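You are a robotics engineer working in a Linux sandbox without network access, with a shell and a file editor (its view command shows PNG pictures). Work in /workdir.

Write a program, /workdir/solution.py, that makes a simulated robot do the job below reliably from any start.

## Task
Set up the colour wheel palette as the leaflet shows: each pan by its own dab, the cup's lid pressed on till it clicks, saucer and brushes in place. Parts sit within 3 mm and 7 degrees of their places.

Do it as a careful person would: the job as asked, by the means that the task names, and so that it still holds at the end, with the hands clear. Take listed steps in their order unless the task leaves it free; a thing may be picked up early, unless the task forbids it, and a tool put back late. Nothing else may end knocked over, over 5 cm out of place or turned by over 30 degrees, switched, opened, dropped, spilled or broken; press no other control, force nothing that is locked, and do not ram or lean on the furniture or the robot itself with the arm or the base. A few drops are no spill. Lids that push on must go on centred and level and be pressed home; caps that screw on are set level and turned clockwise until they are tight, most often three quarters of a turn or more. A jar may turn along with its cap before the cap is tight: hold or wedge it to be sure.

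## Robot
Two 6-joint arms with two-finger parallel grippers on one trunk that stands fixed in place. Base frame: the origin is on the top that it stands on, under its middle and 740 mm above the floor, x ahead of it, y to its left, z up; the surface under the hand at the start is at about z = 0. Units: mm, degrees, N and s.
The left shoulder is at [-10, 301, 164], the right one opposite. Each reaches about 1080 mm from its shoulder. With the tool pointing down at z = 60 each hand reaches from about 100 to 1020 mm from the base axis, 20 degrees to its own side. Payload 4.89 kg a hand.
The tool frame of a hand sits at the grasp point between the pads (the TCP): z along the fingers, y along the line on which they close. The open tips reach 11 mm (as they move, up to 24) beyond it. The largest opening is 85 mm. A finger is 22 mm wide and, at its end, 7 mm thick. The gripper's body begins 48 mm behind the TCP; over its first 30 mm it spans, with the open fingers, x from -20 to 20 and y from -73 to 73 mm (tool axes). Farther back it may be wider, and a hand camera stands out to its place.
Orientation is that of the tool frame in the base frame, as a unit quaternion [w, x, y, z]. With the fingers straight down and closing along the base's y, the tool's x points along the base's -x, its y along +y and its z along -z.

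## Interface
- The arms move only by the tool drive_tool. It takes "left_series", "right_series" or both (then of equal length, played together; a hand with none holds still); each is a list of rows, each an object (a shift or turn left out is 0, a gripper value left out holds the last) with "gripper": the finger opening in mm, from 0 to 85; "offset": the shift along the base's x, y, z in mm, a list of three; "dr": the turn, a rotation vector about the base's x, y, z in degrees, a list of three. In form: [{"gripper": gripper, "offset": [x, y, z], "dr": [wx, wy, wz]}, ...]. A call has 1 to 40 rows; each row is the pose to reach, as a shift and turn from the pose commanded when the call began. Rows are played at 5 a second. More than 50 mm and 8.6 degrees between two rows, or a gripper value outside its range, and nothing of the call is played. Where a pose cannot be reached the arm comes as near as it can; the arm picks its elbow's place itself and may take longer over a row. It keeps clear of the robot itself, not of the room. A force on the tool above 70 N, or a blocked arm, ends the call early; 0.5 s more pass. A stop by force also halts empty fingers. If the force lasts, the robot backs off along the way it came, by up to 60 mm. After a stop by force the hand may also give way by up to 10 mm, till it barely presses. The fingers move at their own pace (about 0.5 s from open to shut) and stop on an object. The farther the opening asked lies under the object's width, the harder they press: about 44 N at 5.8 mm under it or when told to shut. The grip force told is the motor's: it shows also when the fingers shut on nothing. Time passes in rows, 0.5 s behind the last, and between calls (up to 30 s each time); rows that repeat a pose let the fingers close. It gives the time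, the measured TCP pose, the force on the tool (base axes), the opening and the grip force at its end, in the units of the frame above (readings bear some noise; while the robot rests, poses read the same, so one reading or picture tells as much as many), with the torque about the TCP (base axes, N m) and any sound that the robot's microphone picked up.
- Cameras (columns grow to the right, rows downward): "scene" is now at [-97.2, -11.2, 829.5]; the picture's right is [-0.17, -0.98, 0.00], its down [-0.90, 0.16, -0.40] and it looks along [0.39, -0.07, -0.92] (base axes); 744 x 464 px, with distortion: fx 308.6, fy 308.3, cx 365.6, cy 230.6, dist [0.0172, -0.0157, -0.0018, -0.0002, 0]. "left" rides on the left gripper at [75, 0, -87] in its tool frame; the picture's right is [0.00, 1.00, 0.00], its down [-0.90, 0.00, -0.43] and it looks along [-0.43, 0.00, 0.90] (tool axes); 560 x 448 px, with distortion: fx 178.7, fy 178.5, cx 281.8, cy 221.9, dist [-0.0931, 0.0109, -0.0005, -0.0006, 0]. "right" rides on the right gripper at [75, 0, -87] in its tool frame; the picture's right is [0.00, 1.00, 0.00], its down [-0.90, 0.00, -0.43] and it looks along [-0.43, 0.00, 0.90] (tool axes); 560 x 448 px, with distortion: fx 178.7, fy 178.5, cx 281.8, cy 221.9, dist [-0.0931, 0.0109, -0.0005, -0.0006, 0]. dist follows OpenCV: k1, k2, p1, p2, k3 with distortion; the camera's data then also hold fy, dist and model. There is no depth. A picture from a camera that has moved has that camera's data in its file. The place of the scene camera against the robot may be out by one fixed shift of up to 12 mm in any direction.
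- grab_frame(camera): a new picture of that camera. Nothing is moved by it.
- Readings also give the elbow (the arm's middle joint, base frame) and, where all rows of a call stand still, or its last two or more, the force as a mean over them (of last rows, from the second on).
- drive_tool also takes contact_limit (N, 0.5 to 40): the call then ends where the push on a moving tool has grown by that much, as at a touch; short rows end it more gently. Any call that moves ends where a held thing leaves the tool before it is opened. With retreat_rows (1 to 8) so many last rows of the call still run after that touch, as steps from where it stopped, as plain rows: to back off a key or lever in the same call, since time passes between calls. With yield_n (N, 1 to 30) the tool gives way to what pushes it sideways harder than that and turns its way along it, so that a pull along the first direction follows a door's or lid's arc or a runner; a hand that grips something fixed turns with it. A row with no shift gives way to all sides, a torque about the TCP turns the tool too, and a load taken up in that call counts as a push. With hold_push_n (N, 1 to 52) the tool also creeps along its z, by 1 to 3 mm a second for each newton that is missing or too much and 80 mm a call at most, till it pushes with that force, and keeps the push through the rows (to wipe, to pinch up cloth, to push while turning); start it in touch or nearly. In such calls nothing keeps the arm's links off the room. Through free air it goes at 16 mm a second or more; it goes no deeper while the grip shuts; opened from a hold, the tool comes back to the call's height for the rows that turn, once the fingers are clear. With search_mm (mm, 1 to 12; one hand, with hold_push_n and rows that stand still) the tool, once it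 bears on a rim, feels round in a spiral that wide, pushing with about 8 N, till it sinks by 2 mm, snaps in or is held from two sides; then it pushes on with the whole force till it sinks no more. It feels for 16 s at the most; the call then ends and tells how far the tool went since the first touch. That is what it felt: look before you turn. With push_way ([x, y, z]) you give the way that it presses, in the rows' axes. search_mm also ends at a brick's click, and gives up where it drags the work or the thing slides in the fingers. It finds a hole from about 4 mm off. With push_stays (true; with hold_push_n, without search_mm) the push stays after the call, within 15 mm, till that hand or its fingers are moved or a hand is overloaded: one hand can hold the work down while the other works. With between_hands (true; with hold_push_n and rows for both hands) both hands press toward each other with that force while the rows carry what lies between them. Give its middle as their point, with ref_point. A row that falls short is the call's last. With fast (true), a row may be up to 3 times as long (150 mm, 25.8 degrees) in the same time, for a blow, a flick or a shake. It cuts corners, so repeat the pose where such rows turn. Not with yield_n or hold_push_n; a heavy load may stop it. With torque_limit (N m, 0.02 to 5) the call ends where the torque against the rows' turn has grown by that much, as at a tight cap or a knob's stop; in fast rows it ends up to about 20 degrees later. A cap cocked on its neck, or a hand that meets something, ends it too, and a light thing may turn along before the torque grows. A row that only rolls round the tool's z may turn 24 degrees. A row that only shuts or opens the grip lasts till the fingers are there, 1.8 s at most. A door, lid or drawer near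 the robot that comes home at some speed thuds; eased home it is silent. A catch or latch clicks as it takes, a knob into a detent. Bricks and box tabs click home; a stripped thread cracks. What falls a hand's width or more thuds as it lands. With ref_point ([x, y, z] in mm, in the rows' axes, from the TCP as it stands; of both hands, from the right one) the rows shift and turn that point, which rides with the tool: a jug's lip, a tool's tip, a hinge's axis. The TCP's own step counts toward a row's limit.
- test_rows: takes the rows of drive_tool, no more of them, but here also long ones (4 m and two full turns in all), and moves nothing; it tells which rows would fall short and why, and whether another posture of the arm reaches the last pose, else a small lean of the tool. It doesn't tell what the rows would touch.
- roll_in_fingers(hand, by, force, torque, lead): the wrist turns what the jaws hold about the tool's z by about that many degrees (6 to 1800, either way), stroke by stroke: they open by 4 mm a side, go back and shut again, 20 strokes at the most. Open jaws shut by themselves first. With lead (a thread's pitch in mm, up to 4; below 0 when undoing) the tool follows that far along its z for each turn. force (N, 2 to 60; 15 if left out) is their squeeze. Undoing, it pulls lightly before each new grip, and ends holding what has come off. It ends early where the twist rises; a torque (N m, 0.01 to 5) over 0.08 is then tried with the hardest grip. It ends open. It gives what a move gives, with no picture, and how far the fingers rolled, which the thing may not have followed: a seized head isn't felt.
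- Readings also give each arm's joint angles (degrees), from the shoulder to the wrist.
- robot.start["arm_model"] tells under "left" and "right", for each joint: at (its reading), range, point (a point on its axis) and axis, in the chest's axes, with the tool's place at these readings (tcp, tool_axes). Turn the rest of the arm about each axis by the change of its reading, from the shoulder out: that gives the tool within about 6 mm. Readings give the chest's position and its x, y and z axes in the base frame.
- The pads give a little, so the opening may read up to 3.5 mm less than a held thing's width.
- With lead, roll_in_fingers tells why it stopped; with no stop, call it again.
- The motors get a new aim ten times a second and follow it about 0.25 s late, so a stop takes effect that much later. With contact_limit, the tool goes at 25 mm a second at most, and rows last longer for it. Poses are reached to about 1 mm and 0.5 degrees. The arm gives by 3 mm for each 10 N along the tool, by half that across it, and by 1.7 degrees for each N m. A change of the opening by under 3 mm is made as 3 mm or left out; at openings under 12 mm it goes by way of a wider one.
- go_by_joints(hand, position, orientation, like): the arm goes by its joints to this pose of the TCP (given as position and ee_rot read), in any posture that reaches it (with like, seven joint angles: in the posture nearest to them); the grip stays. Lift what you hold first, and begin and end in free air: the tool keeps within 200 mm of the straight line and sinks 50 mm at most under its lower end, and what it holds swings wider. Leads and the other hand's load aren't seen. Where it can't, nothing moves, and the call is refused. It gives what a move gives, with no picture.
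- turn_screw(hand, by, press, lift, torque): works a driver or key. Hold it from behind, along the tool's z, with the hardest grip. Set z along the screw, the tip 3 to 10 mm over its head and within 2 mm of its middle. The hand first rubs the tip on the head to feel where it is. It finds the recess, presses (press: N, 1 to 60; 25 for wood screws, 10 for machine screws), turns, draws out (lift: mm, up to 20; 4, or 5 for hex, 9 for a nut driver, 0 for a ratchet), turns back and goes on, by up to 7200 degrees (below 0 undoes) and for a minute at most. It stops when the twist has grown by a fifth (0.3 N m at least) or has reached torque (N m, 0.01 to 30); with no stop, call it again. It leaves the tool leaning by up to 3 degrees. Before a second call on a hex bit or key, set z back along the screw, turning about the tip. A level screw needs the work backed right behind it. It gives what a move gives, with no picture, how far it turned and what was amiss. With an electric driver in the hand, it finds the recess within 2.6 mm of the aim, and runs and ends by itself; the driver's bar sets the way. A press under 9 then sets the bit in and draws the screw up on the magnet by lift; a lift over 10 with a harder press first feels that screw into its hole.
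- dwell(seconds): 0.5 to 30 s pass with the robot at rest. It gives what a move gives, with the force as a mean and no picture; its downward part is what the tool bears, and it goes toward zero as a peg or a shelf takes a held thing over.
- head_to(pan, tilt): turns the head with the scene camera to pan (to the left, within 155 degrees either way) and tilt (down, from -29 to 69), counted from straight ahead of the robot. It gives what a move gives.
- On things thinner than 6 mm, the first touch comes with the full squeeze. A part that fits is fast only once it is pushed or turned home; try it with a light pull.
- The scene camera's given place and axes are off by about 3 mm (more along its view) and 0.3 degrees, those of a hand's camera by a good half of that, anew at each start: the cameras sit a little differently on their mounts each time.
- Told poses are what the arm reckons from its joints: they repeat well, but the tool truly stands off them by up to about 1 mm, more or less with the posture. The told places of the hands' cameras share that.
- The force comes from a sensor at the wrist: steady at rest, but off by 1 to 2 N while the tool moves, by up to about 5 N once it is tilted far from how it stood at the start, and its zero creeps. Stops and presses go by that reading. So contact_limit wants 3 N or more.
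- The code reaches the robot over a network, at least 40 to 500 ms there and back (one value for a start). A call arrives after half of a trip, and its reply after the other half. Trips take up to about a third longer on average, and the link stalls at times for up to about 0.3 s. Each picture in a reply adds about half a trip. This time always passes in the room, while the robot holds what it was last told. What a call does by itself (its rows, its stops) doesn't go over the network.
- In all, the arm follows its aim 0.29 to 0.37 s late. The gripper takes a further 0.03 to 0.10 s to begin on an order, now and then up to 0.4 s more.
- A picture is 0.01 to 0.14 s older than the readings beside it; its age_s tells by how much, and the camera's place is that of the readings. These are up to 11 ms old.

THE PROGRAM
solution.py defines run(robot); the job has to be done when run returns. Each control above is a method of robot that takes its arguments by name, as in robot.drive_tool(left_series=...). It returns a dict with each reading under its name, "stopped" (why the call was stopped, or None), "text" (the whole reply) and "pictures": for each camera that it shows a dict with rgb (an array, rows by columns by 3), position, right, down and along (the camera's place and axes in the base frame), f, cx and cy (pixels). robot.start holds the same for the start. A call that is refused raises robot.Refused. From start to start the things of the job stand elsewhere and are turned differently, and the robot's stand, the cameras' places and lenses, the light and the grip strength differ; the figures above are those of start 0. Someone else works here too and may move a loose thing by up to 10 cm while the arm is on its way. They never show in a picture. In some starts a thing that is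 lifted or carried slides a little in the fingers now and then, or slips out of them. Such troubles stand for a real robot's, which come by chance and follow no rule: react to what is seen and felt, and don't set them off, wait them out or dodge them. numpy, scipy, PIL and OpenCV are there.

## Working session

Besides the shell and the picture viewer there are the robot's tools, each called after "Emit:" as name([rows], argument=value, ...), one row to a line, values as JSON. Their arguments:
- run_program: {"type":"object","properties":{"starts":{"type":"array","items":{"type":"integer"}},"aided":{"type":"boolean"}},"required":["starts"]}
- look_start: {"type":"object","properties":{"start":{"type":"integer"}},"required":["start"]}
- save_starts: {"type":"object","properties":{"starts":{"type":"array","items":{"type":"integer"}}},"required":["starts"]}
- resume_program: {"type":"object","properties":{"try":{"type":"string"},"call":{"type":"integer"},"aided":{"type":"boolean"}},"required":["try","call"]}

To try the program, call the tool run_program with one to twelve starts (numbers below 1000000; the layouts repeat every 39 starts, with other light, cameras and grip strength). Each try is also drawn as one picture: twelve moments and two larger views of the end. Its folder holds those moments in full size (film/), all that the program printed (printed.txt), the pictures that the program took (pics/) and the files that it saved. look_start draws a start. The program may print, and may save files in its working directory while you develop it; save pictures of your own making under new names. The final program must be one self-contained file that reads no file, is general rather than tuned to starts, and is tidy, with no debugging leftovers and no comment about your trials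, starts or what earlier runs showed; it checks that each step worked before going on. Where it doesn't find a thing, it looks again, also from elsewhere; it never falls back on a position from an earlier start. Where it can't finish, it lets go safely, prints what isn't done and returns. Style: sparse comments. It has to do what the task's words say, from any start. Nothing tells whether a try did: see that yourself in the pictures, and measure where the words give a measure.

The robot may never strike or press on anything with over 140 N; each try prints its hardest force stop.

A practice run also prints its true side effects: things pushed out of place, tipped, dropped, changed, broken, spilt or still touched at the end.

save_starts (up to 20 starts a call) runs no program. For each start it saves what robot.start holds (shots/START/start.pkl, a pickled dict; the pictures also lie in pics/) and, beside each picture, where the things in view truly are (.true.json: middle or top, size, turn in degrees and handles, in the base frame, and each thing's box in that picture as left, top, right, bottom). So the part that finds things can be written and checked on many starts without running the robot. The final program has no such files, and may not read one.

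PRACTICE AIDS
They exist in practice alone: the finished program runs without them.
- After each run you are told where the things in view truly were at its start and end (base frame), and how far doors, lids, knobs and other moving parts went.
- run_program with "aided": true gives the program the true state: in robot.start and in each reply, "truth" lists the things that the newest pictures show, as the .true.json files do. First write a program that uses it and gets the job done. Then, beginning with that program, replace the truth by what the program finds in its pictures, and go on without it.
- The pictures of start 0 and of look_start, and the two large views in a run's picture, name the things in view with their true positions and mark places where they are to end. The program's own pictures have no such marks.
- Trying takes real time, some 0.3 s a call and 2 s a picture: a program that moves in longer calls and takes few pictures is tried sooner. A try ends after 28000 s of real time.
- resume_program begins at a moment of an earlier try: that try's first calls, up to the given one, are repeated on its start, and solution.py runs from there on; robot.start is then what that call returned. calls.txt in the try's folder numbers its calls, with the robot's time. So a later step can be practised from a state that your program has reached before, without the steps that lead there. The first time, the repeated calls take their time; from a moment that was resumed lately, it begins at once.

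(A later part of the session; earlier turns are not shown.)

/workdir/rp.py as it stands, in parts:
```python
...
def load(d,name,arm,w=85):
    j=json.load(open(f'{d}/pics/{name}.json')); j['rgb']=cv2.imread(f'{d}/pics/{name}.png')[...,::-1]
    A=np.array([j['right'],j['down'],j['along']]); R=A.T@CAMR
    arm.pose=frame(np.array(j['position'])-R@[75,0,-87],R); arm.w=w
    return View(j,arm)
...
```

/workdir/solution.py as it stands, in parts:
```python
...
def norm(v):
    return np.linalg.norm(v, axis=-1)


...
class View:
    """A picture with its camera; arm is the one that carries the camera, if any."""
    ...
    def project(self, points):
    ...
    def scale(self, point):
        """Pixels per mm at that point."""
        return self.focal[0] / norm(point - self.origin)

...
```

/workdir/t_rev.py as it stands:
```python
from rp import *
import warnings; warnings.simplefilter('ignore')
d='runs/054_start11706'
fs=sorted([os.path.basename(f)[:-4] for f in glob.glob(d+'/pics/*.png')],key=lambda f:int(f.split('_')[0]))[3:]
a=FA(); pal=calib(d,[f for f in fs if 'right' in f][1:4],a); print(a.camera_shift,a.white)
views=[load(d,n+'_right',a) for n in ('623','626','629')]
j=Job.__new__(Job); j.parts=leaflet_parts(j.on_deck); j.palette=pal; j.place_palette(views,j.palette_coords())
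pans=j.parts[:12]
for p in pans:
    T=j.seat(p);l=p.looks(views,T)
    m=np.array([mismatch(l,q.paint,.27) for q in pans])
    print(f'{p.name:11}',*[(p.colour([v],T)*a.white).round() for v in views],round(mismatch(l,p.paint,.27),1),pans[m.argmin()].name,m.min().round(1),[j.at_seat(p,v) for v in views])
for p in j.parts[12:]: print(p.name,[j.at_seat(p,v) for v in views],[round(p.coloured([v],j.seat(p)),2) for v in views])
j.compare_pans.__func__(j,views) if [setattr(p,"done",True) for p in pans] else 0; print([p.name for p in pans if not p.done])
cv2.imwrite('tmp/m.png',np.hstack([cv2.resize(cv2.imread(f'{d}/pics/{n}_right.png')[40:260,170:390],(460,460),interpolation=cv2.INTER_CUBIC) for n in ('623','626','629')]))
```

View /workdir/tmp/m.png

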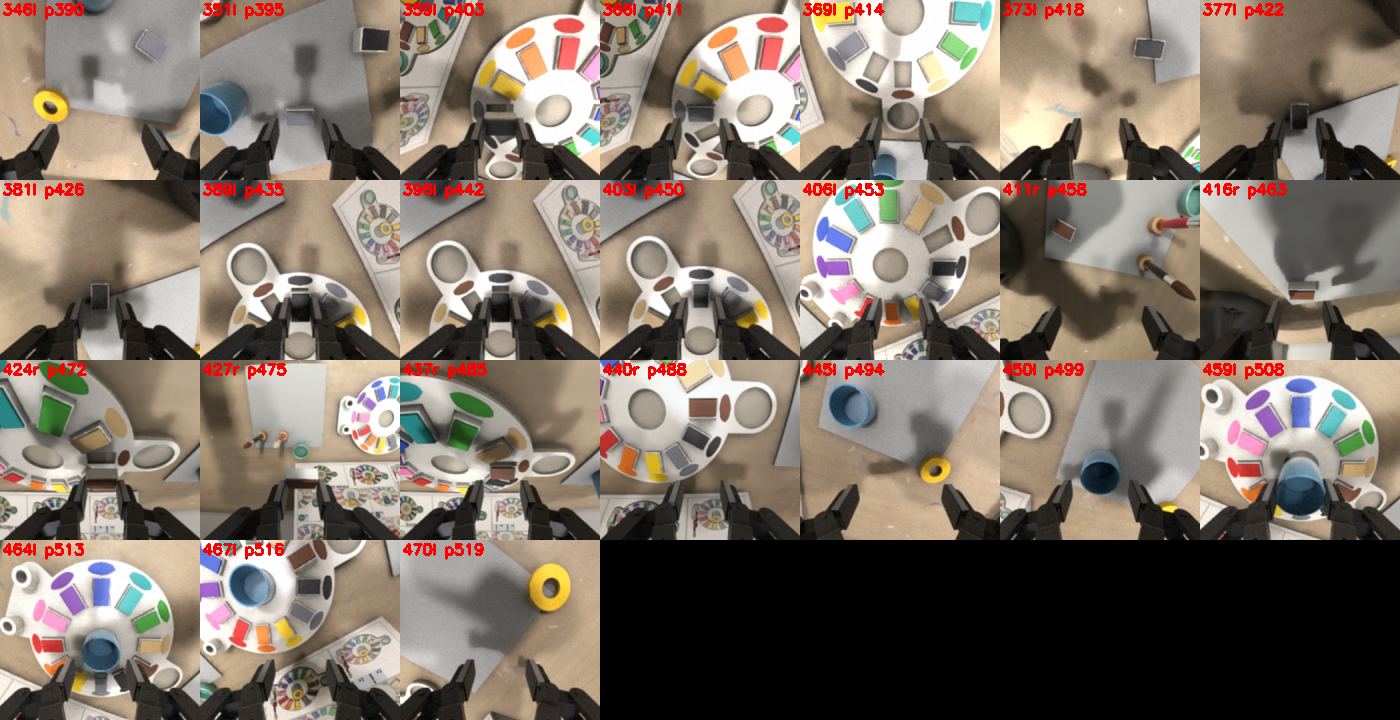

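```bash
cd /workdir && sed -n 923,1433p solution.py
```

```text
# ---------------------------------------------------------------- moving

class Trouble(Exception):
    """A step did not work; the caller looks again and retries."""


class NoWay(Trouble):
    """No way to do it was found, and nothing was touched."""


class Arm:
    def __init__(self, job, name, side):
        self.job, self.robot, self.name, self.side = job, job.robot, name, side
        self.width = self.asked = 85.
        self.load = np.zeros((0, 4))
        self.camera_shift, self.white, self.calibrated = np.zeros(3), np.ones(3), False
        self.held = self.grip = None

    def reading(self, key):
        return self.job.state[f'{self.name}_{key}']

    @property
    def pose(self):
        w, x, y, z = self.reading('ee_rot')
        return frame(self.reading('position'), Rotation.from_quat([x, y, z, w]).as_matrix())

    @property
    def other(self):
        return next(arm for arm in self.job.arms if arm is not self)

    def coords(self, T):
        """Inverse of tool_pose, with the yaw unwound to the turn that the wrist really has."""
        lean = swing(-UP, T[:3, 2])
        yaw = heading((rotation(-lean) @ T[:3, :3] @ DOWN)[:, 0])
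        posture = Posture(self.side, T[None])
        wound = posture.pan[0] - posture.roll[0]
        return np.r_[T[:3, 3], wound + wrap(yaw - wound), lean[:2]]

    def balls(self, T, width, load):
        local = np.vstack([hand_balls(width), load])
        posture = Posture(self.side, T)
        hand = T[:, None, :3, 3] + local[:, :3] @ T[:, :3, :3].transpose(0, 2, 1)
        centres = np.concatenate([hand, posture.wrist, posture.forearm], 1)
        return centres, np.r_[local[:, 3], 45, 45, 53, [52] * 6], posture

    def clearance(self, T, blocks, width=None, load=None):
        """For each pose, the least room to the robot itself, to the furniture and to the blocks."""
        T = np.reshape(T, (-1, 4, 4))
        p, r, posture = self.balls(T, self.width if width is None else width, self.load if load is None else load)
        own = [(segment_distance(p[:, :-6], a[:, None], b[:, None]) - r[:-6] - size).min(1)
               for a, b, size in posture.bars]
        q, sizes, away = self.other.balls(self.other.pose[None], self.other.width, self.other.load)
        big, theirs = r > 15, sizes > 15
        near = [(norm(p[:, big, None] - q[0, theirs]) - r[big, None] - sizes[theirs]).min((1, 2)) - 15]
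        near += [(segment_distance(p, a[0], b[0]) - r - size).min(1) - 15 for a, b, size in away.bars]
        fixed = np.minimum(segment_distance(p, *MAST) - 20, block_distance(p, STAND)) - 2
        around = np.minimum(self.job.furniture_distance(p), block_distance(p, blocks))
        return np.min([posture.room, np.min(own, 0) - 2, *near, (np.minimum(fixed, around) - r).min(1)], 0)

    def rows(self, poses, width=None):
        start = self.pose
        grip = {} if width is None else {'gripper': float(width)}
        rows, turn = [], np.zeros(3)
        for T in poses:
            short = rotvec(T[:3, :3] @ start[:3, :3].T)
            turn = min((short, short - 360 * unit(short)), key=lambda v: norm(v - turn))
            rows.append({'offset': (T[:3, 3] - start[:3, 3]).tolist(), 'dr': turn.tolist(), **grip})
        return rows

    def drive(self, rows, **options):
        try:
            self.job.state = self.robot.drive_tool(**{self.name + '_series': rows}, **options)
        except self.robot.Refused as refusal:
            raise Trouble(f'move refused: {refusal}')
        self.job.listen(self.job.state)
        return self.job.state['stopped']

    def off(self, T):
        return norm(self.pose[:3, 3] - T[:3, 3]), norm(rotvec(self.pose[:3, :3] @ T[:3, :3].T))

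    def reaches(self, poses):
        poses = poses[np.unique(np.linspace(0, len(poses) - 1, 30).round().astype(int))]
        try:
            reply = self.robot.test_rows(**{self.name + '_series': self.rows(poses)})
        except self.robot.Refused:
            return False
        return 'fall short' not in reply['text']

    @staticmethod
    def sample(corners, step, turn=7.5):
        """Poses along straight legs through the corners, at most step and turn apart."""
        path = []
        for a, b in zip(corners, corners[1:]):
            d = b - a
            lean = max(norm(a[4:]), norm(b[4:]))
            count = max(norm(d[:3]) / step, np.hypot(d[3], norm(d[4:])) * (1 + lean / 300) / turn)
            if count > .02:
                path.append(np.linspace(a, b, int(count) + 2)[1:])
        return [tool_pose(leg) for leg in path or [corners[-1][None]]]

    def routes(self, a, b):
        """Ever more roundabout ways from a to b, as lists of corners."""
        def lifted(q, z, straight):
            back = UP if straight else -tool_pose(q)[:3, 2]
            return np.r_[q[:3] + back * max(z - q[2], 0) / max(back[2], .5), q[3:]]

        yield [a, b]
        heights = [z for z in (80, 120, 160, 200, 250, 310) if z > min(a[2], b[2]) + 10] or [0]
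        for z in heights:
            yield [a, lifted(b, z, False), b]
            yield [a, lifted(a, z, False), b]
            for straight in (False, True):
                yield [a, lifted(a, z, straight), lifted(b, z, straight), b]
        rng = np.random.default_rng(0)
        for k in range(260):
            ends = [lifted(q, q[2] + rng.uniform(0, 40 + k), rng.random() < .4) for q in (a, b)]
            hub = ends[0] + rng.uniform(0, 1, 6) * (ends[1] - ends[0])
            hub[:3] = rng.uniform(250, 470), hub[1] + rng.normal() * (30 + k / 3), rng.uniform(80, 130 + k)
            hub[4:] *= rng.random()
            yield [a, ends[0], hub, ends[1], b]

    def plan(self, goal, width, margin=14.):
        """Routes to the goal, best first; near its ends a route may be as tight as they are."""
        a, b = self.coords(self.pose), self.coords(goal)
        blocks = self.job.blocks()
        ends = self.clearance(tool_pose([a, b]), blocks, width)
        found, good = [], 0
        for corners in self.routes(a, b):
            path = np.concatenate(self.sample(corners, 14., 7.5))
            gone = np.cumsum(np.r_[0, norm(np.diff(path[:, :3, 3], axis=0))])
            wanted = np.minimum(margin, np.minimum(ends[0] - 1 + gone / 5, ends[1] - 1 + (gone[-1] - gone) / 5))
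            lack = max((wanted - self.clearance(path, blocks, width)).max(), 0)
            if lack < margin - 4:
                effort = sum(len(leg) + 1 for leg in self.sample(corners, 45.))
                found.append((effort + 10 * lack, len(found), corners))
                good += lack == 0
                if good >= (1 if len(corners) < 5 else 4):
                    break
        return [corners for _, _, corners in sorted(found)]

    def travel(self, goal, width=None):
        """Goes round all known obstacles to the goal, and brings the fingers to width on the way."""
        if width is not None and width < self.width - 10:
            self.fingers(width)
        for corners in self.plan(goal, self.width if width is None else max(width, self.width))[:5]:
            legs = self.sample(corners, 36. if len(self.load) else 46.)
            if self.reaches(np.concatenate(legs)):
                break
        else:
            raise NoWay('no clear way')
        poses = []
        for leg in legs:
            if len(leg) > 1:
                last = self.coords(leg[-2]) * .3 + self.coords(leg[-1]) * .7
                leg = np.insert(leg, -1, tool_pose(last), 0)
            poses += list(leg)
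        while poses:
            count, start = 0, self.pose[:3, :3]
            while count < min(len(poses), 40) and norm(rotvec(poses[count][:3, :3] @ start.T)) < 165:
                count += 1
            stopped = self.drive(self.rows(poses[:count], width))
            self.width = self.width if width is None else width
            if stopped or self.off(poses[count - 1])[0] > 6:
                raise Trouble(stopped or 'the hand fell short on its way')
            poses = poses[count:]

    def line(self, goal, step=15., width=None, **options):
        """A straight move; returns why it was stopped, if it was."""
        poses = self.sample([self.coords(self.pose), self.coords(goal)], step, 5.)[0]
        stopped = self.drive(self.rows(poses, width), **options)
        self.width = self.width if width is None else width
        return stopped

    def settle(self, goal):
        for _ in range(2):
            shift, turn = self.off(goal)
            if shift > .8 or turn > .6:
                self.line(goal)

    def fingers(self, width):
        self.drive([{'gripper': float(min(width, 85))}] * 2)
        self.asked, self.width = width, max(width, self.reading('opening'))

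    def take(self, part, grip):
        """Notes that the part is held, with the tool at the pose grip in its frame."""
        self.held, self.grip = part, grip
        self.load = np.c_[apply(inverse(grip), part.balls[:, :3]), part.balls[:, 3]]

    def holds(self):
        return self.held is not None and self.reading('opening') > (self.asked + self.width) / 2

    def check_hold(self):
        if not self.holds():
            raise Trouble('it slipped out of the fingers')

    def let_go(self, width):
        if not self.held.lost:
            self.held.found(self.pose @ inverse(self.grip), [])
        self.held, self.load = None, np.zeros((0, 4))
        self.fingers(width)

    def look(self):
        reply = self.robot.grab_frame(camera=self.name)
        self.job.listen(reply)
        return View(reply['pictures'][self.name], self)


# ---------------------------------------------------------------- the job

def back(T, distance):
    return T @ frame(-distance * UP)


class Region:
    """A patch of the table, or the palette's deck, with the views that show it."""

    def __init__(self, views, middle, half, deck):
        self.views, self.middle, self.half, self.deck = views, middle, half, deck
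        self.ground = PALETTE_TOP - 3 if deck else MAT - 2

    def area(self, step):
        return [middle + np.arange(-half, half, step) for middle, half in zip(self.middle, self.half)]


class Job:
    def __init__(self, robot):
        self.robot, self.state = robot, robot.start
        self.arms = [Arm(self, 'left', 1), Arm(self, 'right', -1)]
        self.parts = leaflet_parts(self.on_deck)
        self.cup, self.lid = (next(part for part in self.parts if part.name == name) for name in ('cup', 'lid'))
        self.palette, self.middle_y, self.surveys, self.clicked = None, 0., 0, False
        self.holders = []

    def listen(self, reply):
        if self.cup.done and re.search('heard:.*(snap|click)', reply['text']):
            self.clicked = True

    # ------------------------------------------------------------ the room

    def furniture_distance(self, p):
        """Distance to the leaflet behind the palette, the back wall, the side panel and the table."""
        x, y, z = p[..., 0], p[..., 1] - self.middle_y, p[..., 2]
        leaflet = np.max([(440 + .55 * z - x) * .87, z - 285, abs(y) - 310], 0)
        return np.min([leaflet, 700 - x, np.max([545 - y, z - 240, 190 - x], 0), z], 0)

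    def deck(self):
        return [block(apply(self.palette, (x, 0, 0)), PALETTE_TOP, radius)
                for x, radius in ((0, 110), (-136, 31), (95, 45))]

    def blocks(self, skip=None, deck=True):
        found = [block(apply(self.palette, (123.6, y, 0)), SOCKET_TOP, 13) for y in (-33.1, 33.1)]
        if not self.surveys:
            found += [block((300, self.middle_y + y), 150, 0, (170, 150)) for y in (-330, 330)]
        for part in self.parts:
            if part is not skip and part.pose is not None and all(part is not arm.held for arm in self.arms):
                found += part.blocks()
                if part.lost and isinstance(part, Brush):
                    found.append(block(self.seat(part)[:3, 3], 150, 10))
        return found + self.holders + self.deck() * deck

    def on_deck(self, p):
        return block_distance(p * [1, 1, 0], self.deck()) < 0

    def sunk(self, part, T):
        """How deep the part would reach into the table or the palette at that pose."""
        return (WELL_FLOOR if self.on_deck(part.middle(T)) else 0) - 1 - part.lowest(T)

    def grounded(self, part, T):
        return shifted(T, max(self.sunk(part, T), 0) * UP)

    def plausible(self, part, T):
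        return self.sunk(part, T) < 5 and not part.doubted(T)

    def seat(self, part):
        return self.palette @ part.seat

    def rise(self):
        """Lifts hands that start low, perhaps behind the leaflet, straight up."""
        for arm in self.arms:
            if arm.pose[2, 3] < 335 and arm.line(shifted(arm.pose, (340 - arm.pose[2, 3]) * UP), 30):
                raise Trouble('the hand cannot rise')

    def park(self, arm):
        goal = tool_pose([370, self.middle_y + arm.side * 400, 220, 90 * arm.side, 0, 0])
        if arm.off(goal)[0] > 5:
            arm.travel(goal, None if arm.held else 85.)

    # ------------------------------------------------------------ finding things

    def place_palette(self, views, start, reaches=(7, 4, 2, 1)):
        x, backing = fit_palette(views, start, reaches)
        if len(backing) > 50 and backing.mean() > .42:
            self.palette = flat_pose(x)
            return True
        return False

    def palette_coords(self):
        return np.r_[self.palette[:2, 3], heading(self.palette[:3, 0])]

    def find_palette(self):
        pictures = self.robot.start['pictures']
        views = [View(pictures['scene'])] + [View(pictures[arm.name], arm) for arm in self.arms]
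        for pan, tilt in ((0, 66), (20, 60), (-20, 60), (None, None)):
            score, x = max((spot_palette(view) for view in views), key=lambda found: found[0])
            if score > .5:
                self.palette, self.middle_y = flat_pose(x), x[1]
                return
            if pan is not None:
                self.state = self.robot.head_to(pan=pan, tilt=tilt)
                views = [View(self.robot.grab_frame(camera='scene')['pictures']['scene'])]
        raise Trouble('the palette is not in sight')

    def track_palette(self, arm, view):
        """Updates the palette's pose from the view; returns False if that took a look from elsewhere."""
        if self.place_palette([view], self.palette_coords()):
            return True
        for variant in range(3):
            score, x = spot_palette(view)
            if score > .5 and self.place_palette([view], x):
                return variant == 0
            arm.travel(shifted(self.lookout(arm, variant), 60 * UP))
            view = arm.look()
        raise Trouble('the palette is not in sight')

    def lookout(self, arm, variant=0):
        x, y, yaw = ((375, 250, 0), (400, 330, -25), (350, 160, 30), (400, 480, 60))[variant]
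        return tool_pose([x, self.middle_y + arm.side * y, 220, yaw * arm.side, 0, 0])

    def circle_palette(self, arm):
        """Views of the palette from three sides, as far as the arm gets there."""
        views = []
        tall = self.surveys and any((part.done or part.lost) and isinstance(part, Brush) for part in self.parts)
        for yaw in arm.side * np.array([60, -30, -120]):
            place = self.palette[:3, 3] + yawed(yaw)[:, 0] * 60 + UP * (205 if tall else 125)
            try:
                arm.travel(tool_pose([*place, yaw, 0, 0]), 85.)
                views.append(arm.look())
            except NoWay:
                continue
        return views

    def calibrate(self, arm):
        """Learns from the palette where the hand's camera really sits and what its colour cast is."""
        views = self.circle_palette(arm)
        starts = [self.palette_coords()] + [x for score, x in map(spot_palette, views) if score > .5]
        for start in starts if len(views) > 1 else ():
            x, backing = fit_palette(views, start, (12, 9, 7, 4, 2, 1, 1), arm)
            if backing.mean() > .55 and norm(x[4:]) < 16:
                self.palette, self.middle_y = flat_pose(x), x[1]
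                arm.camera_shift, arm.calibrated = x[4:], True
                arm.white = white_balance(views, self.palette)
                return
        self.palette = flat_pose(starts[-1])
        raise Trouble(f'the {arm.name} camera does not show the palette clearly')

    def overlook(self, arm, variant, with_deck):
        """Looks at the arm's side of the table, and perhaps the palette's deck; leaves the arm parked."""
        self.park(arm.other)
        arm.travel(self.lookout(arm, variant), 85.)
        views, regions, outer = [arm.look()], [], variant == 3
        if not arm.calibrated:
            self.calibrate(arm)
        elif not outer:
            self.track_palette(arm, views[0])
        if self.surveys and with_deck:
            regions.append(Region(self.circle_palette(arm), self.palette[:2, 3], (175, 175), True))
        self.park(arm)
        views.append(arm.look())
        regions.append(Region(views, (315, self.middle_y + arm.side * (600 if outer else 260)), (255, 300), False))
        if self.surveys:  # the corner beside the leaflet
            regions.append(Region(views, (610, self.middle_y + arm.side * 460), (70, 150), False))
        return [region for region in regions if region.views]

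    def survey(self, arms, variant=0):
        """Looks over those arms' sides for the lost parts and for the loose ones believed to be there."""
        regions = [region for arm in arms for region in self.overlook(arm, variant, arm is arms[0])]
        self.surveys += 1
        wanted = [part for part in self.parts
                  if not part.done and (part.lost or (variant == 0 and self.arms_for(part)[0] in arms))]
        for part in wanted:
            part.lost = True
        for part in wanted:
            if not isinstance(part, Pan):
                self.find_by_colour(part, regions)
        self.find_pans([part for part in wanted if isinstance(part, Pan)], regions)
        for part in wanted:
            if part.lost:
                self.find_fallen(part, regions)

    def candidates(self, regions, spot, count):
        """The best places from spot in each region at which a lost part could be, as (score, pose, views)."""
        known = STAND + [b for part in self.parts if not part.lost for b in part.blocks()]
        for region in regions:
            found = []
            for score, T in sorted(spot(region.views, region.area, region.ground), key=lambda f: -f[0]):
                p = apply(T, 8 * UP) * [1, 1, 0]
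                inside = block_distance(p, self.deck())
                if (block_distance(p, known) > 4 and self.furniture_distance(p + 10 * UP - [25, 0, 0]) > 5
                        and (inside < 12 if region.deck else inside > 4)):
                    found.append((score, T, region.views))
            yield from found[:count]

    def find_by_colour(self, part, regions):
        for score, T, views in sorted(self.candidates(regions, part.spot, 6), key=lambda f: -f[0]):
            if score > .55:
                T, backing = part.measure(views, T)
                if np.nanmax(np.r_[backing, 0]) > .35 and part.coloured(views, T) > .45 and self.plausible(part, T):
                    return part.found(self.grounded(part, T), views)

    def find_pans(self, pans, regions):
        def spot(views, area, ground):
            tops = spot_rectangles(views, *area(1.25), ground + 17, (16, 10))
            return [(score, shifted(T, -17 * UP)) for score, T in tops]

        if not pans:
            return
        found, costs = [], []
        for score, start, views in self.candidates(regions, spot, 14):
            T, backing = pans[0].measure(views, start)
            middle, looks = pans[0].middle(T), pans[0].looks(views, T)
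            doubt = (5 * max(1.4 - score - np.nan_to_num(backing).max(), 0)
                     + max(abs(middle[2] - start[2, 3] - 8) - 6, 0) / 2)
            new = all(norm(middle - pans[0].middle(other)) > 14 for other, _ in found)
            if new and pans[0].upright(T):
                found.append((self.grounded(pans[0], T), views))
                costs.append([pan.unlike(looks, T) + doubt if self.plausible(pan, T) else 9 for pan in pans])
        costs = np.vstack(costs + [np.full((len(pans), len(pans)), 4.)])
        for k, n in zip(*linear_sum_assignment(costs)):
            if k < len(found):
                pans[n].found(*found[k])

    def find_fallen(self, part, regions, least=1.3):
        for score, T, views in self.candidates(regions, part.spot_fallen, 4):
            T, backing = part.measure(views, T)
            if part.coloured(views, T) > .5 and self.plausible(part, T):
                rating = score / 2 + mean_backing(backing) + part.coloured(views, T) / 2
                part.hunches.append((rating, self.grounded(part, T), views))
        part.follow_hunch(least)

    def find_beside(self, pan, view):
        """Searches a close view for a clear sight of the pan near where it was believed to be."""
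        before, middle = pan.pose, pan.middle(pan.pose)
        regions = [Region([view], middle[:2], (55, 55), self.on_deck(middle))]
        self.find_pans([pan], regions)
        if pan.lost:
            self.find_fallen(pan, regions, 1.5)
        if pan.lost or not pan.measure([view], pan.pose)[1][0] > .5:
            pan.pose, pan.lost, pan.hunches = before, True, []

    def arms_for(self, part):
        """Both arms, the one on the part's side first."""
        left = part.pose is None or part.pose[1, 3] > self.middle_y
        return self.arms if left else self.arms[::-1]

    def search(self, part):
        for variant in range(4):
            self.survey(self.arms_for(part)[:1] if variant == 0 else self.arms, variant)
            if part.lost and variant == 0 and isinstance(part, Brush):
                before = part.pose
                self.inspect(part)
                part.pose = before if part.lost else part.pose
            if not part.lost:
                return
            part.misses = part.misses[:len(part.misses) * (variant == 0)]
        part.follow_hunch(1.15)
        if part.lost:
            raise NoWay('not found')

    def look_across(self, arm, part, *tools):
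        """A view of the part from another side than those from which the camera sees it at these tool poses."""
        middle = part.middle(part.pose)
        yaw, top = arm.coords(tools[-1])[3], middle[2] + part.rest(part.pose)[1][2] / 2
        turn, ahead, aside, up = (a.ravel() for a in np.meshgrid(
            range(-120, 121, 30), (-20, 30, 80), (-60, 0, 60), (65, 115)))
        turned = yawed(yaw + turn)
        poses = frame(middle * [1, 1, 0] + (turned @ np.c_[ahead, aside, top + up][..., None])[..., 0], turned @ DOWN)
        rays = (poses @ CAMERA)[:, :3] - middle
        apart = np.min([angle_between(rays, (tool @ CAMERA)[:3] - middle) for tool in tools], 0)
        slant = angle_between(rays, UP)
        cost = (np.maximum(45 - apart, 0) / 8 + abs(turn) / 90 + norm(rays) / 60
                + np.maximum(slant - 30, 0) / 8 + np.maximum(part.least_slant - slant, 0))
        room = arm.clearance(poses, self.blocks(), max(arm.width, 40))
        for k in [k for k in np.argsort(cost) if room[k] > 12][:4]:
            try:
                arm.travel(poses[k], max(arm.width, 40))
                return [arm.look()]
            except NoWay:
                continue
        return []

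    def observe(self, part, views):
        """Measures the part again; the newest view must show it about where it was believed to be."""
        T, backing = part.measure(views, part.pose)
        colour = max(part.coloured(views[-1:], T), part.coloured(part.views + views, T) * (backing[-1] > .42))
        if not (backing[-1] > .33 and colour > .5 and self.sunk(part, T) < 6):
            part.missed()
            if isinstance(part, Pan):
                self.find_beside(part, views[-1])
            raise Trouble('it is not where it was')
        part.pose = self.grounded(part, T)

    def look_closely(self, part):
        """Measures the part again from two sides, close by."""
        arm, views = self.arms_for(part)[0], []
        self.park(arm.other)
        for _ in range(2):
            views += self.look_across(arm, part, arm.pose)
        if views:
            self.observe(part, views if len(views) > 1 else part.views + views)
            part.found(part.pose, views)
```

```bash
cd /workdir && cat rp.py | head -70; cat build.sh; cat t_rev2.py | head -50; sed -n 408,442p runs/070_start42923/calls.txt | tr '\n' ';'; cat runs/070_start42923/pics/485_right.json
```

```text
import sys,json,cv2,numpy as np,glob,os
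sys.path.insert(0,'/workdir')
import solution as S
from solution import *
np.set_printoptions(precision=2,suppress=True,linewidth=200)
class FA:
    def __init__(s): s.camera_shift=np.zeros(3); s.white=np.ones(3); s.w=85
    def reading(s,k): return s.w
CAMR=np.array([[0,1,0],[-.9,0,-.43],[-.43,0,.9]]); u,_,v=np.linalg.svd(CAMR); CAMR=u@v
def load(d,name,arm,w=85):
    j=json.load(open(f'{d}/pics/{name}.json')); j['rgb']=cv2.imread(f'{d}/pics/{name}.png')[...,::-1]
    A=np.array([j['right'],j['down'],j['along']]); R=A.T@CAMR
    arm.pose=frame(np.array(j['position'])-R@[75,0,-87],R); arm.w=w
    return View(j,arm)
def calib(d,names,arm):
    vs=[load(d,n,arm) for n in names]
    sc,x=max((spot_palette(v) for v in vs),key=lambda f:f[0])
    x,b=fit_palette(vs,x); x,b=fit_palette(vs,x[:3],(7,4,2,1,1),arm)
    arm.camera_shift=x[4:]; arm.white=white_balance(vs,flat_pose(x)); return flat_pose(x)
#!/bin/sh
cd /workdir/src; cat a_geom.py b_view.py b_palette.py b_parts.py c_arm.py d_job.py > ../solution.py
[ "$1" = dev ] && cat x_dev.py >> ../solution.py
python3 -m py_compile ../solution.py
exec(open('t_rev.py').read().split('for p in pans:')[0])
for p in pans[1:3]+[pans[5]]:
    T=j.seat(p)
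    for v in views:
        dab=np.median(seen_colours([v],apply(T,p.dab)),0);c=p.colour([v],T)
        T2,b=p.fit([v],T,NARROW,lambda X: np.r_[X[2,3]-T[2,3],X[:2,2]*50]*3)
        print(p.name,(dab*a.white).round(),(c*a.white).round(),norm(tint(dab)-tint(c)).round(3),'backing',b[0].mean().round(2),(T2-T)[:3,3],p.twist(T2,T).round(1))
    j.examine(p,views);print(' examine',p.lost,p.done)
    j.examine(p,views[:2]);print(' examine2',p.lost,p.done)
408 664.4 s drive_tool;409 664.8 s test_rows;410 666.5 s drive_tool;411 666.8 s grab_frame;412 668.8 s drive_tool;413 669.1 s test_rows;414 671.6 s drive_tool;415 671.9 s test_rows;416 672.2 s grab_frame;417 673.5 s drive_tool;418 675.2 s drive_tool;419 676.9 s drive_tool;420 678.4 s drive_tool;421 678.7 s test_rows;422 684.0 s drive_tool;423 684.3 s test_rows;424 684.6 s grab_frame;425 685.1 s test_rows;426 688.4 s drive_tool;427 688.7 s grab_frame;428 689.2 s test_rows;429 692.5 s drive_tool;430 692.8 s test_rows;431 693.9 s drive_tool;432 695.8 s drive_tool;433 697.4 s drive_tool;434 710.0 s drive_tool;435 711.5 s drive_tool;436 713.5 s drive_tool;437 713.8 s grab_frame;438 714.3 s test_rows;439 716.6 s drive_tool;440 716.9 s grab_frame;441 717.4 s test_rows;442 720.9 s drive_tool;{"position": [178.3, 43.3, 97.0], "right": [0.0276, 0.9996, -0.0116], "down": [0.511, -0.0042, 0.8596], "along": [0.8592, -0.0297, -0.5109], "f": 178.7, "cx": 281.8, "cy": 221.9, "fy": 178.5, "dist": [-0.0931, 0.0109, -0.0005, -0.0006, 0], "model": "radial", "age_s": 0.095}
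```

```bash
cd /workdir && cat > t_zoom.py <<'E'
import sys,glob,os,json,cv2,numpy as np
import solution as S
d=sys.argv[1]; p=np.array(list(map(float,sys.argv[2].split(',')))); a=int(sys.argv[3]); tiles=[]
for f in sorted(glob.glob(d+'/pics/*.png'),key=lambda f:int(os.path.basename(f).split('_')[0])):
    n=int(os.path.basename(f).split('_')[0])
    if n<a: continue
    j=json.load(open(f[:-4]+'.json')); im=cv2.imread(f); j['rgb']=im[...,::-1]
    v=S.View(j); uv=v.project(p); r=S.norm(p-v.origin)
    if r>330 or not (30<uv[0]<530 and 30<uv[1]<330): continue
    h=int(45*v.scale(p))
    t=cv2.resize(cv2.getRectSubPix(im,(2*h,2*h),tuple(map(float,uv))),(280,280),interpolation=cv2.INTER_CUBIC)
    cv2.putText(t,f'{n} {r:.0f}mm',(3,16),0,.55,(0,0,255),2); tiles.append(t)
tiles=tiles[:15]
while len(tiles)%5: tiles.append(tiles[0]*0)
cv2.imwrite('tmp/m.png',np.vstack([np.hstack(tiles[i:i+5]) for i in range(0,len(tiles),5)]))
E
python3 t_zoom.py runs/070_start42923 314,40,24 470
```

```text
(no output)
```

View /workdir/tmp/m.png

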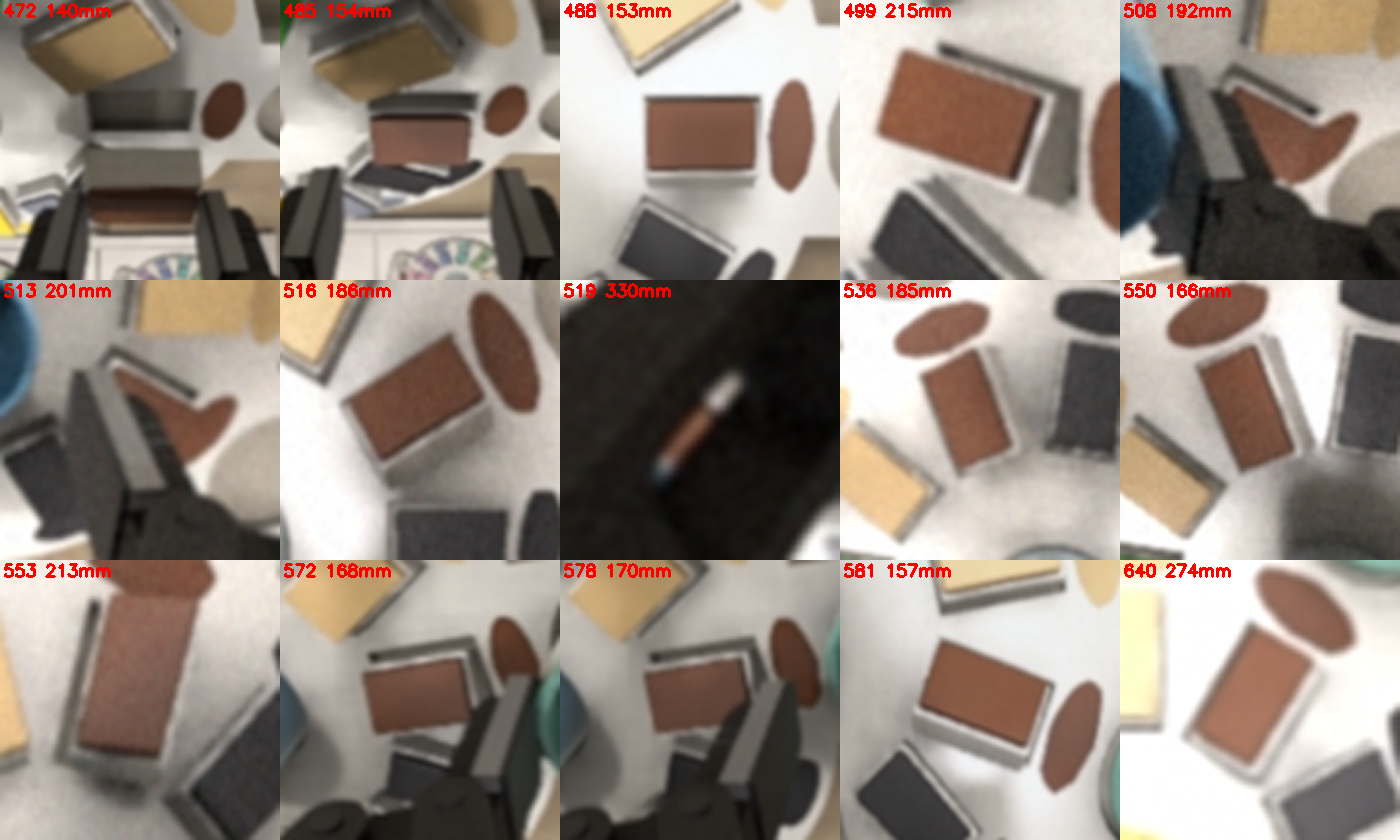

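```bash
cd /workdir && cat t_rev.py | head -40; ls runs/070_start42923/pics | grep png | sort -n | head -16 | tr '\n' ' '; cat src/x_dev.py; cat src/x_collect.py | head -60; cat src/x_drop.py; ls tmp | tr '\n' ' '
```

```text
from rp import *
import warnings; warnings.simplefilter('ignore')
d='runs/054_start11706'
fs=sorted([os.path.basename(f)[:-4] for f in glob.glob(d+'/pics/*.png')],key=lambda f:int(f.split('_')[0]))[3:]
a=FA(); pal=calib(d,[f for f in fs if 'right' in f][1:4],a); print(a.camera_shift,a.white)
views=[load(d,n+'_right',a) for n in ('623','626','629')]
j=Job.__new__(Job); j.parts=leaflet_parts(j.on_deck); j.palette=pal; j.place_palette(views,j.palette_coords())
pans=j.parts[:12]
for p in pans:
    T=j.seat(p);l=p.looks(views,T)
    m=np.array([mismatch(l,q.paint,.27) for q in pans])
    print(f'{p.name:11}',*[(p.colour([v],T)*a.white).round() for v in views],round(mismatch(l,p.paint,.27),1),pans[m.argmin()].name,m.min().round(1),[j.at_seat(p,v) for v in views])
for p in j.parts[12:]: print(p.name,[j.at_seat(p,v) for v in views],[round(p.coloured([v],j.seat(p)),2) for v in views])
j.compare_pans.__func__(j,views) if [setattr(p,"done",True) for p in pans] else 0; print([p.name for p in pans if not p.done])
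cv2.imwrite('tmp/m.png',np.hstack([cv2.resize(cv2.imread(f'{d}/pics/{n}_right.png')[40:260,170:390],(460,460),interpolation=cv2.INTER_CUBIC) for n in ('623','626','629')]))
000_left.png 000_right.png 000_scene.png 008_left.png 012_left.png 015_left.png 019_left.png 024_left.png 028_right.png 031_right.png 035_right.png 038_right.png 044_right.png 050_right.png 056_right.png 066_right.png 

import pickle, time, traceback
_run = run
ONLY=[];DROP={}
def run(robot):
    LOG=[];f=open('log.txt','w');TR={};J=[]
    np.set_printoptions(precision=1,suppress=True,linewidth=200)
    TN={'cup':'water cup','lid':'splash lid','saucer':'glazed saucer'}
    def tn(p): return TN.get(p.name,p.name.replace(' pan',' paint pan'))
    def upd(r):
        t=r.get('truth') if isinstance(r,dict) else None
        if isinstance(t,dict): t=t['things']
        for u in t or []: TR[u['name']]=u
    if 'scene' not in robot.start.get('pictures',{}):
        robot.start.setdefault('pictures',{}).update({c:robot.grab_frame(camera=c)['pictures'][c] for c in ('scene','left','right')})
    upd(robot.start)
    def w(*a): print(f"{J[0].state['time_s']:6.1f}" if J else '',*a,file=f,flush=True)
    def err(p,T=None):
        T=p.pose if T is None else T;u=TR.get(tn(p))
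        if T is None: return 'none'
        s=f"{p.middle(T)} t{angle_between(T[:3,2],UP):.0f}"
        if u: s+=f" err {p.middle(T)-u['centre']} y{0 if p.radius else wrap(heading(T[:3,0])-u['yaw'],180):.0f} truetilt {u['tilt']}"
        return s
    class R:
        Refused=robot.Refused;start=robot.start;n=0
        def __getattr__(s,k):
            def call(**kw):
                R.n+=1;arm=next((a for a in J[0].arms if a.held),None) if J else None
                if k=='drive_tool' and arm and len(kw)==1 and DROP.get(arm.held.name) and TAG[-1].startswith('insert') and len(kw[arm.name+'_series'])>3:
                    lean,frac=DROP[arm.held.name].pop(0);key=arm.name+'_series';rows=kw[key]
                    r=robot.drive_tool(**{key:rows[:max(int(len(rows)*frac),1)]});J[0].state=r
                    if lean: robot.drive_tool(**{key:[{'offset':[0,0,4.*i],'dr':(arm.pose[:3,1]*lean*i/10).tolist()} for i in range(1,11)]})
                    robot.drive_tool(**{key:[{'gripper':arm.asked+25}]*5});r=robot.drive_tool(**{key:[{'gripper':arm.asked}]*2});r['stopped']='DROPPED'
                else: r=getattr(robot,k)(**kw)
                upd(r)
                if k=='drive_tool':
                    o={a:b for a,b in kw.items() if 'series' not in a};h='left' if 'left_series' in kw else 'right'
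                    snd=[l for l in r['text'].split('\n') if 'sound' in l or 'heard' in l or 'click' in l or 'thud' in l or 'went since' in l]
                    snd+=[l[:150] for l in r['text'].split('\n') if 'short' in l]
                    if o or r['stopped'] or snd: w(f'   #{R.n}',o,'z',r[h+'_position'][2],'F',r[h+'_contact_force'],'o',r[h+'_opening'],re.sub(r'; the commanded.*|\(\w+ hand\)|stopped in|the force on the tool changed by as much as was asked','',str(r['stopped']))[:110],snd)
                if k=='test_rows' and 'fall short' in r['text']: w('   TEST',r['text'][:160].replace('\n',' '))
                return r
            return call
    R.TR=TR;R.tn=staticmethod(tn)
    init=Job.__init__
    def i2(s,r): init(s,r);J.append(s)
    Job.__init__=i2
    look=Arm.look
    def l2(s):
        v=look(s);LOG.append(dict(view=dict(v.__dict__,arm=None,rgb=v.rgb.round().clip(0,255).astype(np.uint8)),hand=s.name,tag=TAG[-1],truth=dict(TR),n=R.n,shift=s.camera_shift,white=s.white,palette=J[0].palette,grip=s.grip if s.held else None,poses={p.name:p.pose for p in J[0].parts}));return v
    Arm.look=l2;TAG=['']
    def hook(cls,name,after):
        fn=getattr(cls,name)
        def g(s,*a,**k):
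            TAG.append(name+' '+' '.join(x.name for x in a if isinstance(x,Part)))
            try: r=fn(s,*a,**k)
            except Trouble as e:
                if not hasattr(e,'seen'): w('!!',TAG[-1],e)
                e.seen=1;raise
            finally: TAG.pop()
            if after: after(s,r,*a)
            return r
        setattr(cls,name,g)
    last=[None]
    for c in (Part,Brush):
        def mk(fn):
            def m(s,*a):
                r=fn(s,*a);last[0]=r;return r
            return m
        c.measure=mk(c.measure)
    hook(Job,'survey',lambda s,r,*a:w('survey',s.palette_coords(),[x.camera_shift for x in s.arms],'lost',[p.name for p in s.parts if p.lost],*[f'\n      {p.name} {err(p)}' for p in s.parts if not p.done and not p.lost and tn(p) in TR and norm(p.middle(p.pose)-TR[tn(p)]['centre'])>5]))
    hook(Job,'observe',lambda s,r,p,v:w('  obs',err(p),'b',(last[0][1]*100).round(),'c',round(p.coloured(v[-1:],p.pose),2)))
    hook(Job,'reach_for',lambda s,r,p:w(f'reach #{R.n}',p.name,r[0].name,r[0].coords(p.pose@r[1]),'slant',round(angle_between(r[1][:3,2],-UP)),r[2],r[3]))
    hook(Job,'pick',lambda s,r,p:w('  picked',r[0].reading('opening'),r[0].reading('finger_force'),inverse(r[0].grip)[:3,3]))
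    hook(Job,'measure_in_hand',lambda s,r,arm,v:w('  in hand',inverse(arm.grip)[:3,3],err(arm.held,arm.pose@inverse(arm.grip)),'pal',s.palette_coords()))
    hook(Job,'insert',lambda s,r,arm,p:w('  home',(arm.pose@inverse(arm.grip)-s.seat(p))[:3,3]))
    lf=[None];fit=Part.fit
    def f2(s,*a): lf[0]=fit(s,*a);return lf[0]
    Part.fit=f2
    hook(Job,'at_seat',lambda s,r,p,v:w('  SEATED' if r else '  ?seat',p.name,(lf[0][0]-s.seat(p))[:3,3],round(p.twist(lf[0][0],s.seat(p))),round(np.mean(np.r_[lf[0][1][0],0]),2),round(p.coloured([v],lf[0][0]),2),err(p,s.seat(p))))
    hook(Job,'examine',lambda s,r,p,v:w('  EXAM ok' if p.done else '  !!NOT SEATED',p.name,p.middle(last[0][0])-p.middle(s.seat(p)),err(p,last[0][0]),(last[0][1]*100).round(),round(p.coloured(v,last[0][0]),2)))
    for n in ('set_aside','calibrate','overlook','search','track_palette','look_across','confirm','press_lid','review','inspect')+(('confirm_look','circle_palette') if hasattr(Job,'confirm_look') else ()): hook(Job,n,(lambda s,r,*a:w('  aside done')) if n=='set_aside' else (lambda s,r,*a:w('  click',s.clicked)) if n=='press_lid' else (lambda s,r,*a:w(f'  {"review"} done')) if n=='review' else None)
    if DROP.get('swap'):
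        sv=Job.survey
        def s2(s,*a):
            sv(s,*a)
            if s.surveys==1:
                a,b=[p for p in s.parts if p.name in DROP['swap']];a.pose,b.pose,a.views,b.views=b.pose,a.pose,b.views,a.views
        Job.survey=s2
    if ONLY:
        pl=Job.place
        def p2(s,p):
            if p.name in ONLY: return pl(s,p)
            p.done=True
        Job.place=p2;Job.review=lambda s:None
    try: _run(R())
    except Exception: w(traceback.format_exc());print(traceback.format_exc()[-600:])
    job=J[0]
    for p in job.parts:
        u=TR.get(tn(p));S=job.seat(p)
        if p.name not in('lid','saucer') and u and (norm(p.middle(S)-u['centre'])>2.6 or u['tilt']>4 or (not p.radius and abs(wrap(heading(S[:3,0])-u['yaw'],180))>5)): w('FINAL off',p.name,err(p,S))
    w('END',R.n,time.process_time())
    pickle.dump(LOG,open('log.pkl','wb'))

import pickle, time, traceback
def pan_grips(tier):
    G=[]
    leans=range(-15,16,5) if tier==0 else range(-35,66,5)
    extra=[(0,0,0)] if tier<2 else [(s,m,r) for s in (-10,0,10) for m in (-16,0,16) for r in (-12,0,12)]
    for lean in leans:
        R=rotation([0,lean,0])@DOWN;sn=np.sin(np.radians(lean))
        for turn in (0,90,180,270):
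            w=22 if turn%180==0 else 34
            for s,m,r in extra:
                if w==34: s=s*.6
                F=np.array([-11*sn+s,0,(8 if tier==0 else 4)+11*abs(sn)+abs(r)*.3])
                g=frame(R=yawed(turn+m))@frame([0,0,10],rotation([r,0,0]))@frame(F-fingertip(w-2)*R[:,2]-[0,0,10],R)
                G.append((abs(lean)/10+abs(s)/4+abs(m)/8+abs(r)/6,g,w+12+abs(m)/2,(lean,turn,s,m,r)))
    return G
class Job:
    def __init__(s,robot):
        s.robot=robot;s.state=robot.start;s.arms=[Arm(s,'left',1),Arm(s,'right',-1)];s.T={};s.log=[];s.skip=None
        s.upd(robot.start['truth']);s.y0=s.T['colour wheel palette']['centre'][1]
    def upd(s,t):
        if isinstance(t,dict): t=t['things']
        for u in t: s.T[u['name']]=u
    def furniture_distance(s,p):
        x,y,z=p[...,0],p[...,1]-s.y0,p[...,2]
        return np.min([np.max([(440+.55*z-x)*.87,z-270,abs(y)-235],0),700-x,np.max([545-y,z-240,190-x],0),z],0)
    def blocks(s):
        B=[]
        for m,u in s.T.items():
            if m==s.skip: continue
            if 'pan' in m: B.append(block(u['centre'],u['foot_top_z'][1],0,(17,11),u['yaw']))
            elif 'brush' in m: B+=[block(u['centre'],148,8),block(u['centre'],34,12)]
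            elif 'palette' in m: B.append(block(u['centre'],36,0,(156,110),u['yaw']))
            else: B.append(block(u['centre'],u['foot_top_z'][1],27))
        return B
    def pic(s,arm,tag):
        r=s.robot.grab_frame(camera=arm.name);s.upd(r['truth'])
        p=dict(r['pictures'][arm.name])
        s.log.append(dict(pic=p,tag=tag,hand=arm.name,pose=arm.pose,opening=arm.reading('opening'),truth=dict(s.T)))
def run(robot):
    j=Job(robot);L,R=j.arms
    def att(f,*a):
        try: f(*a);return True
        except Trouble as e: print('TROUBLE',e,[np.round(x[:3,3]) for x in a if np.ndim(x)==2]);return False
    def sv(arm,k): return tool_pose([375,j.y0+arm.side*250,220,0,0,0] if k==0 else [370,j.y0+arm.side*400,220,90*arm.side,0,0])
    p=j.T['colour wheel palette'];c=np.array(p['centre'])+yawed(p['yaw'])@[12,0,0]
    for arm in (R,L): att(arm.travel,sv(arm,1),85.);j.pic(arm,'B')
    for arm in (L,R):
        if att(arm.travel,sv(arm,0)): j.pic(arm,'A')
        for yaw in (60,-30,-120):
            yaw*=arm.side
            if att(arm.travel,tool_pose([*(c+yawed(yaw)@[60,0,0])[:2],125,yaw,0,0])): j.pic(arm,'cal')
        for n in list(j.T):
            t=j.T[n];cc=np.array(t['centre'])
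            if 'palette' in n or (cc[1]-j.y0)*arm.side<0: continue
            t0=time.time();j.skip=n;B=j.blocks();j.skip=None;found=None
            if 'pan' in n:
                P=frame(cc-[0,0,8],yawed(t['yaw']));tiers=[pan_grips(k) for k in range(3)];backs=(70,24)
            else:
                P=frame([cc[0],cc[1],t['foot_top_z'][0]]);h=105 if 'brush' in n else 44


_work=Job.work
def dropwork(s):
    rng=np.random.default_rng(int(abs(s.robot.start['left_position'][1])*10))
    s.find_palette();s.survey(s.arms)
    dropped=[]
    for part in s.parts[14:]+s.parts[12:14]+s.parts[:12]:
        def step():
            if part.lost: return
            arm,_=s.pick(part)
            for _ in range(20):
                deck=rng.random()<.25
                xy=s.palette[:2,3]+rng.uniform(-90,90,2) if deck else [rng.uniform(230,430),s.middle_y+arm.side*rng.uniform(130,460)]
                z=arm.pose[2,3]+rng.uniform(0,70)
                q=np.r_[xy,z,arm.coords(arm.pose)[3]+rng.uniform(-40,40),0,0];T=tool_pose(q)@frame(R=rotation([0,rng.uniform(-25,70)*(rng.random()<.8),0]))
                if block_distance(np.r_[xy,0],s.blocks(deck=False))<30 or any(norm(np.array(xy)-d)<60 for d in dropped): continue
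                if arm.clearance(T,s.blocks())[0]<8: continue
                try: arm.travel(T);break
                except NoWay: continue
            arm.let_go(arm.width+25);part.pose=None;part.done=True;dropped.append(np.array(xy))
            arm.line(shifted(arm.pose,40*UP))
        s.attempt(part.name,step)
    for variant in range(2):
        for arm in s.arms: s.attempt('o',s.overlook,arm,variant)
    s.park(s.arms[1]);s.attempt('c',s.circle_palette,s.arms[0])
    TR=s.robot.TR
    for part in s.parts:
        u=TR.get(s.robot.tn(part))
        if u: part.pose=frame(np.array(u['centre'])-UP*min(part.size[2],40)/2,yawed(u['yaw']))
    for part in s.parts[15:]:
        if part.pose is not None and TR[s.robot.tn(part)]['tilt']>40: part.pose=part.pose@frame(20*UP,rotation([0,90,0]))@frame(-70*UP)
    for part in sorted([p for p in s.parts if p.pose is not None],key=lambda p:p.pose[1,3]):
        def step():
            arm=s.arms_for(part)[0];s.park(arm.other)
            s.look_across(arm,part,arm.pose)
            for yaw in (0,45,-45,90,-90):
                T=tool_pose([*(part.middle(part.pose)*[1,1,0]+UP*62),arm.coords(arm.pose)[3]+yaw+40,0,0])
                if arm.clearance(T,s.blocks(),46)[0]<6: continue
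                try: arm.travel(T,46.);s.confirm_look(arm,part);break
                except NoWay: continue
        if TR[s.robot.tn(part)]['tilt']>8: s.attempt(part.name,step)
    print({k[:5]:v['tilt'] for k,v in TR.items()})
Job.confirm_look=lambda s,arm,part:arm.look()
Job.work=dropwork
a.png b.png b_parts_v9.py bound.pkl c.png cal.pkl col.pkl col2.pkl crops.png dab.pkl dummy.py e122.png endm.png endm65.png ev_pick.py ev_sau.py f3_new.txt f3_old.txt lid2.png m.png m1.png m2.png mk_sau.py p1.py p2.py r137.py r2.py r324.py reach.py rows.pkl sau.pkl sau_rows.pkl seat.pkl solution_v1.py solution_v10.py solution_v11.py solution_v12.py solution_v2.py solution_v3.py solution_v4.py solution_v5.py solution_v6.py solution_v7.py solution_v8.py solution_v9.py src_v5 src_v6 src_v7 src_v8 t064.txt t066.txt 
```

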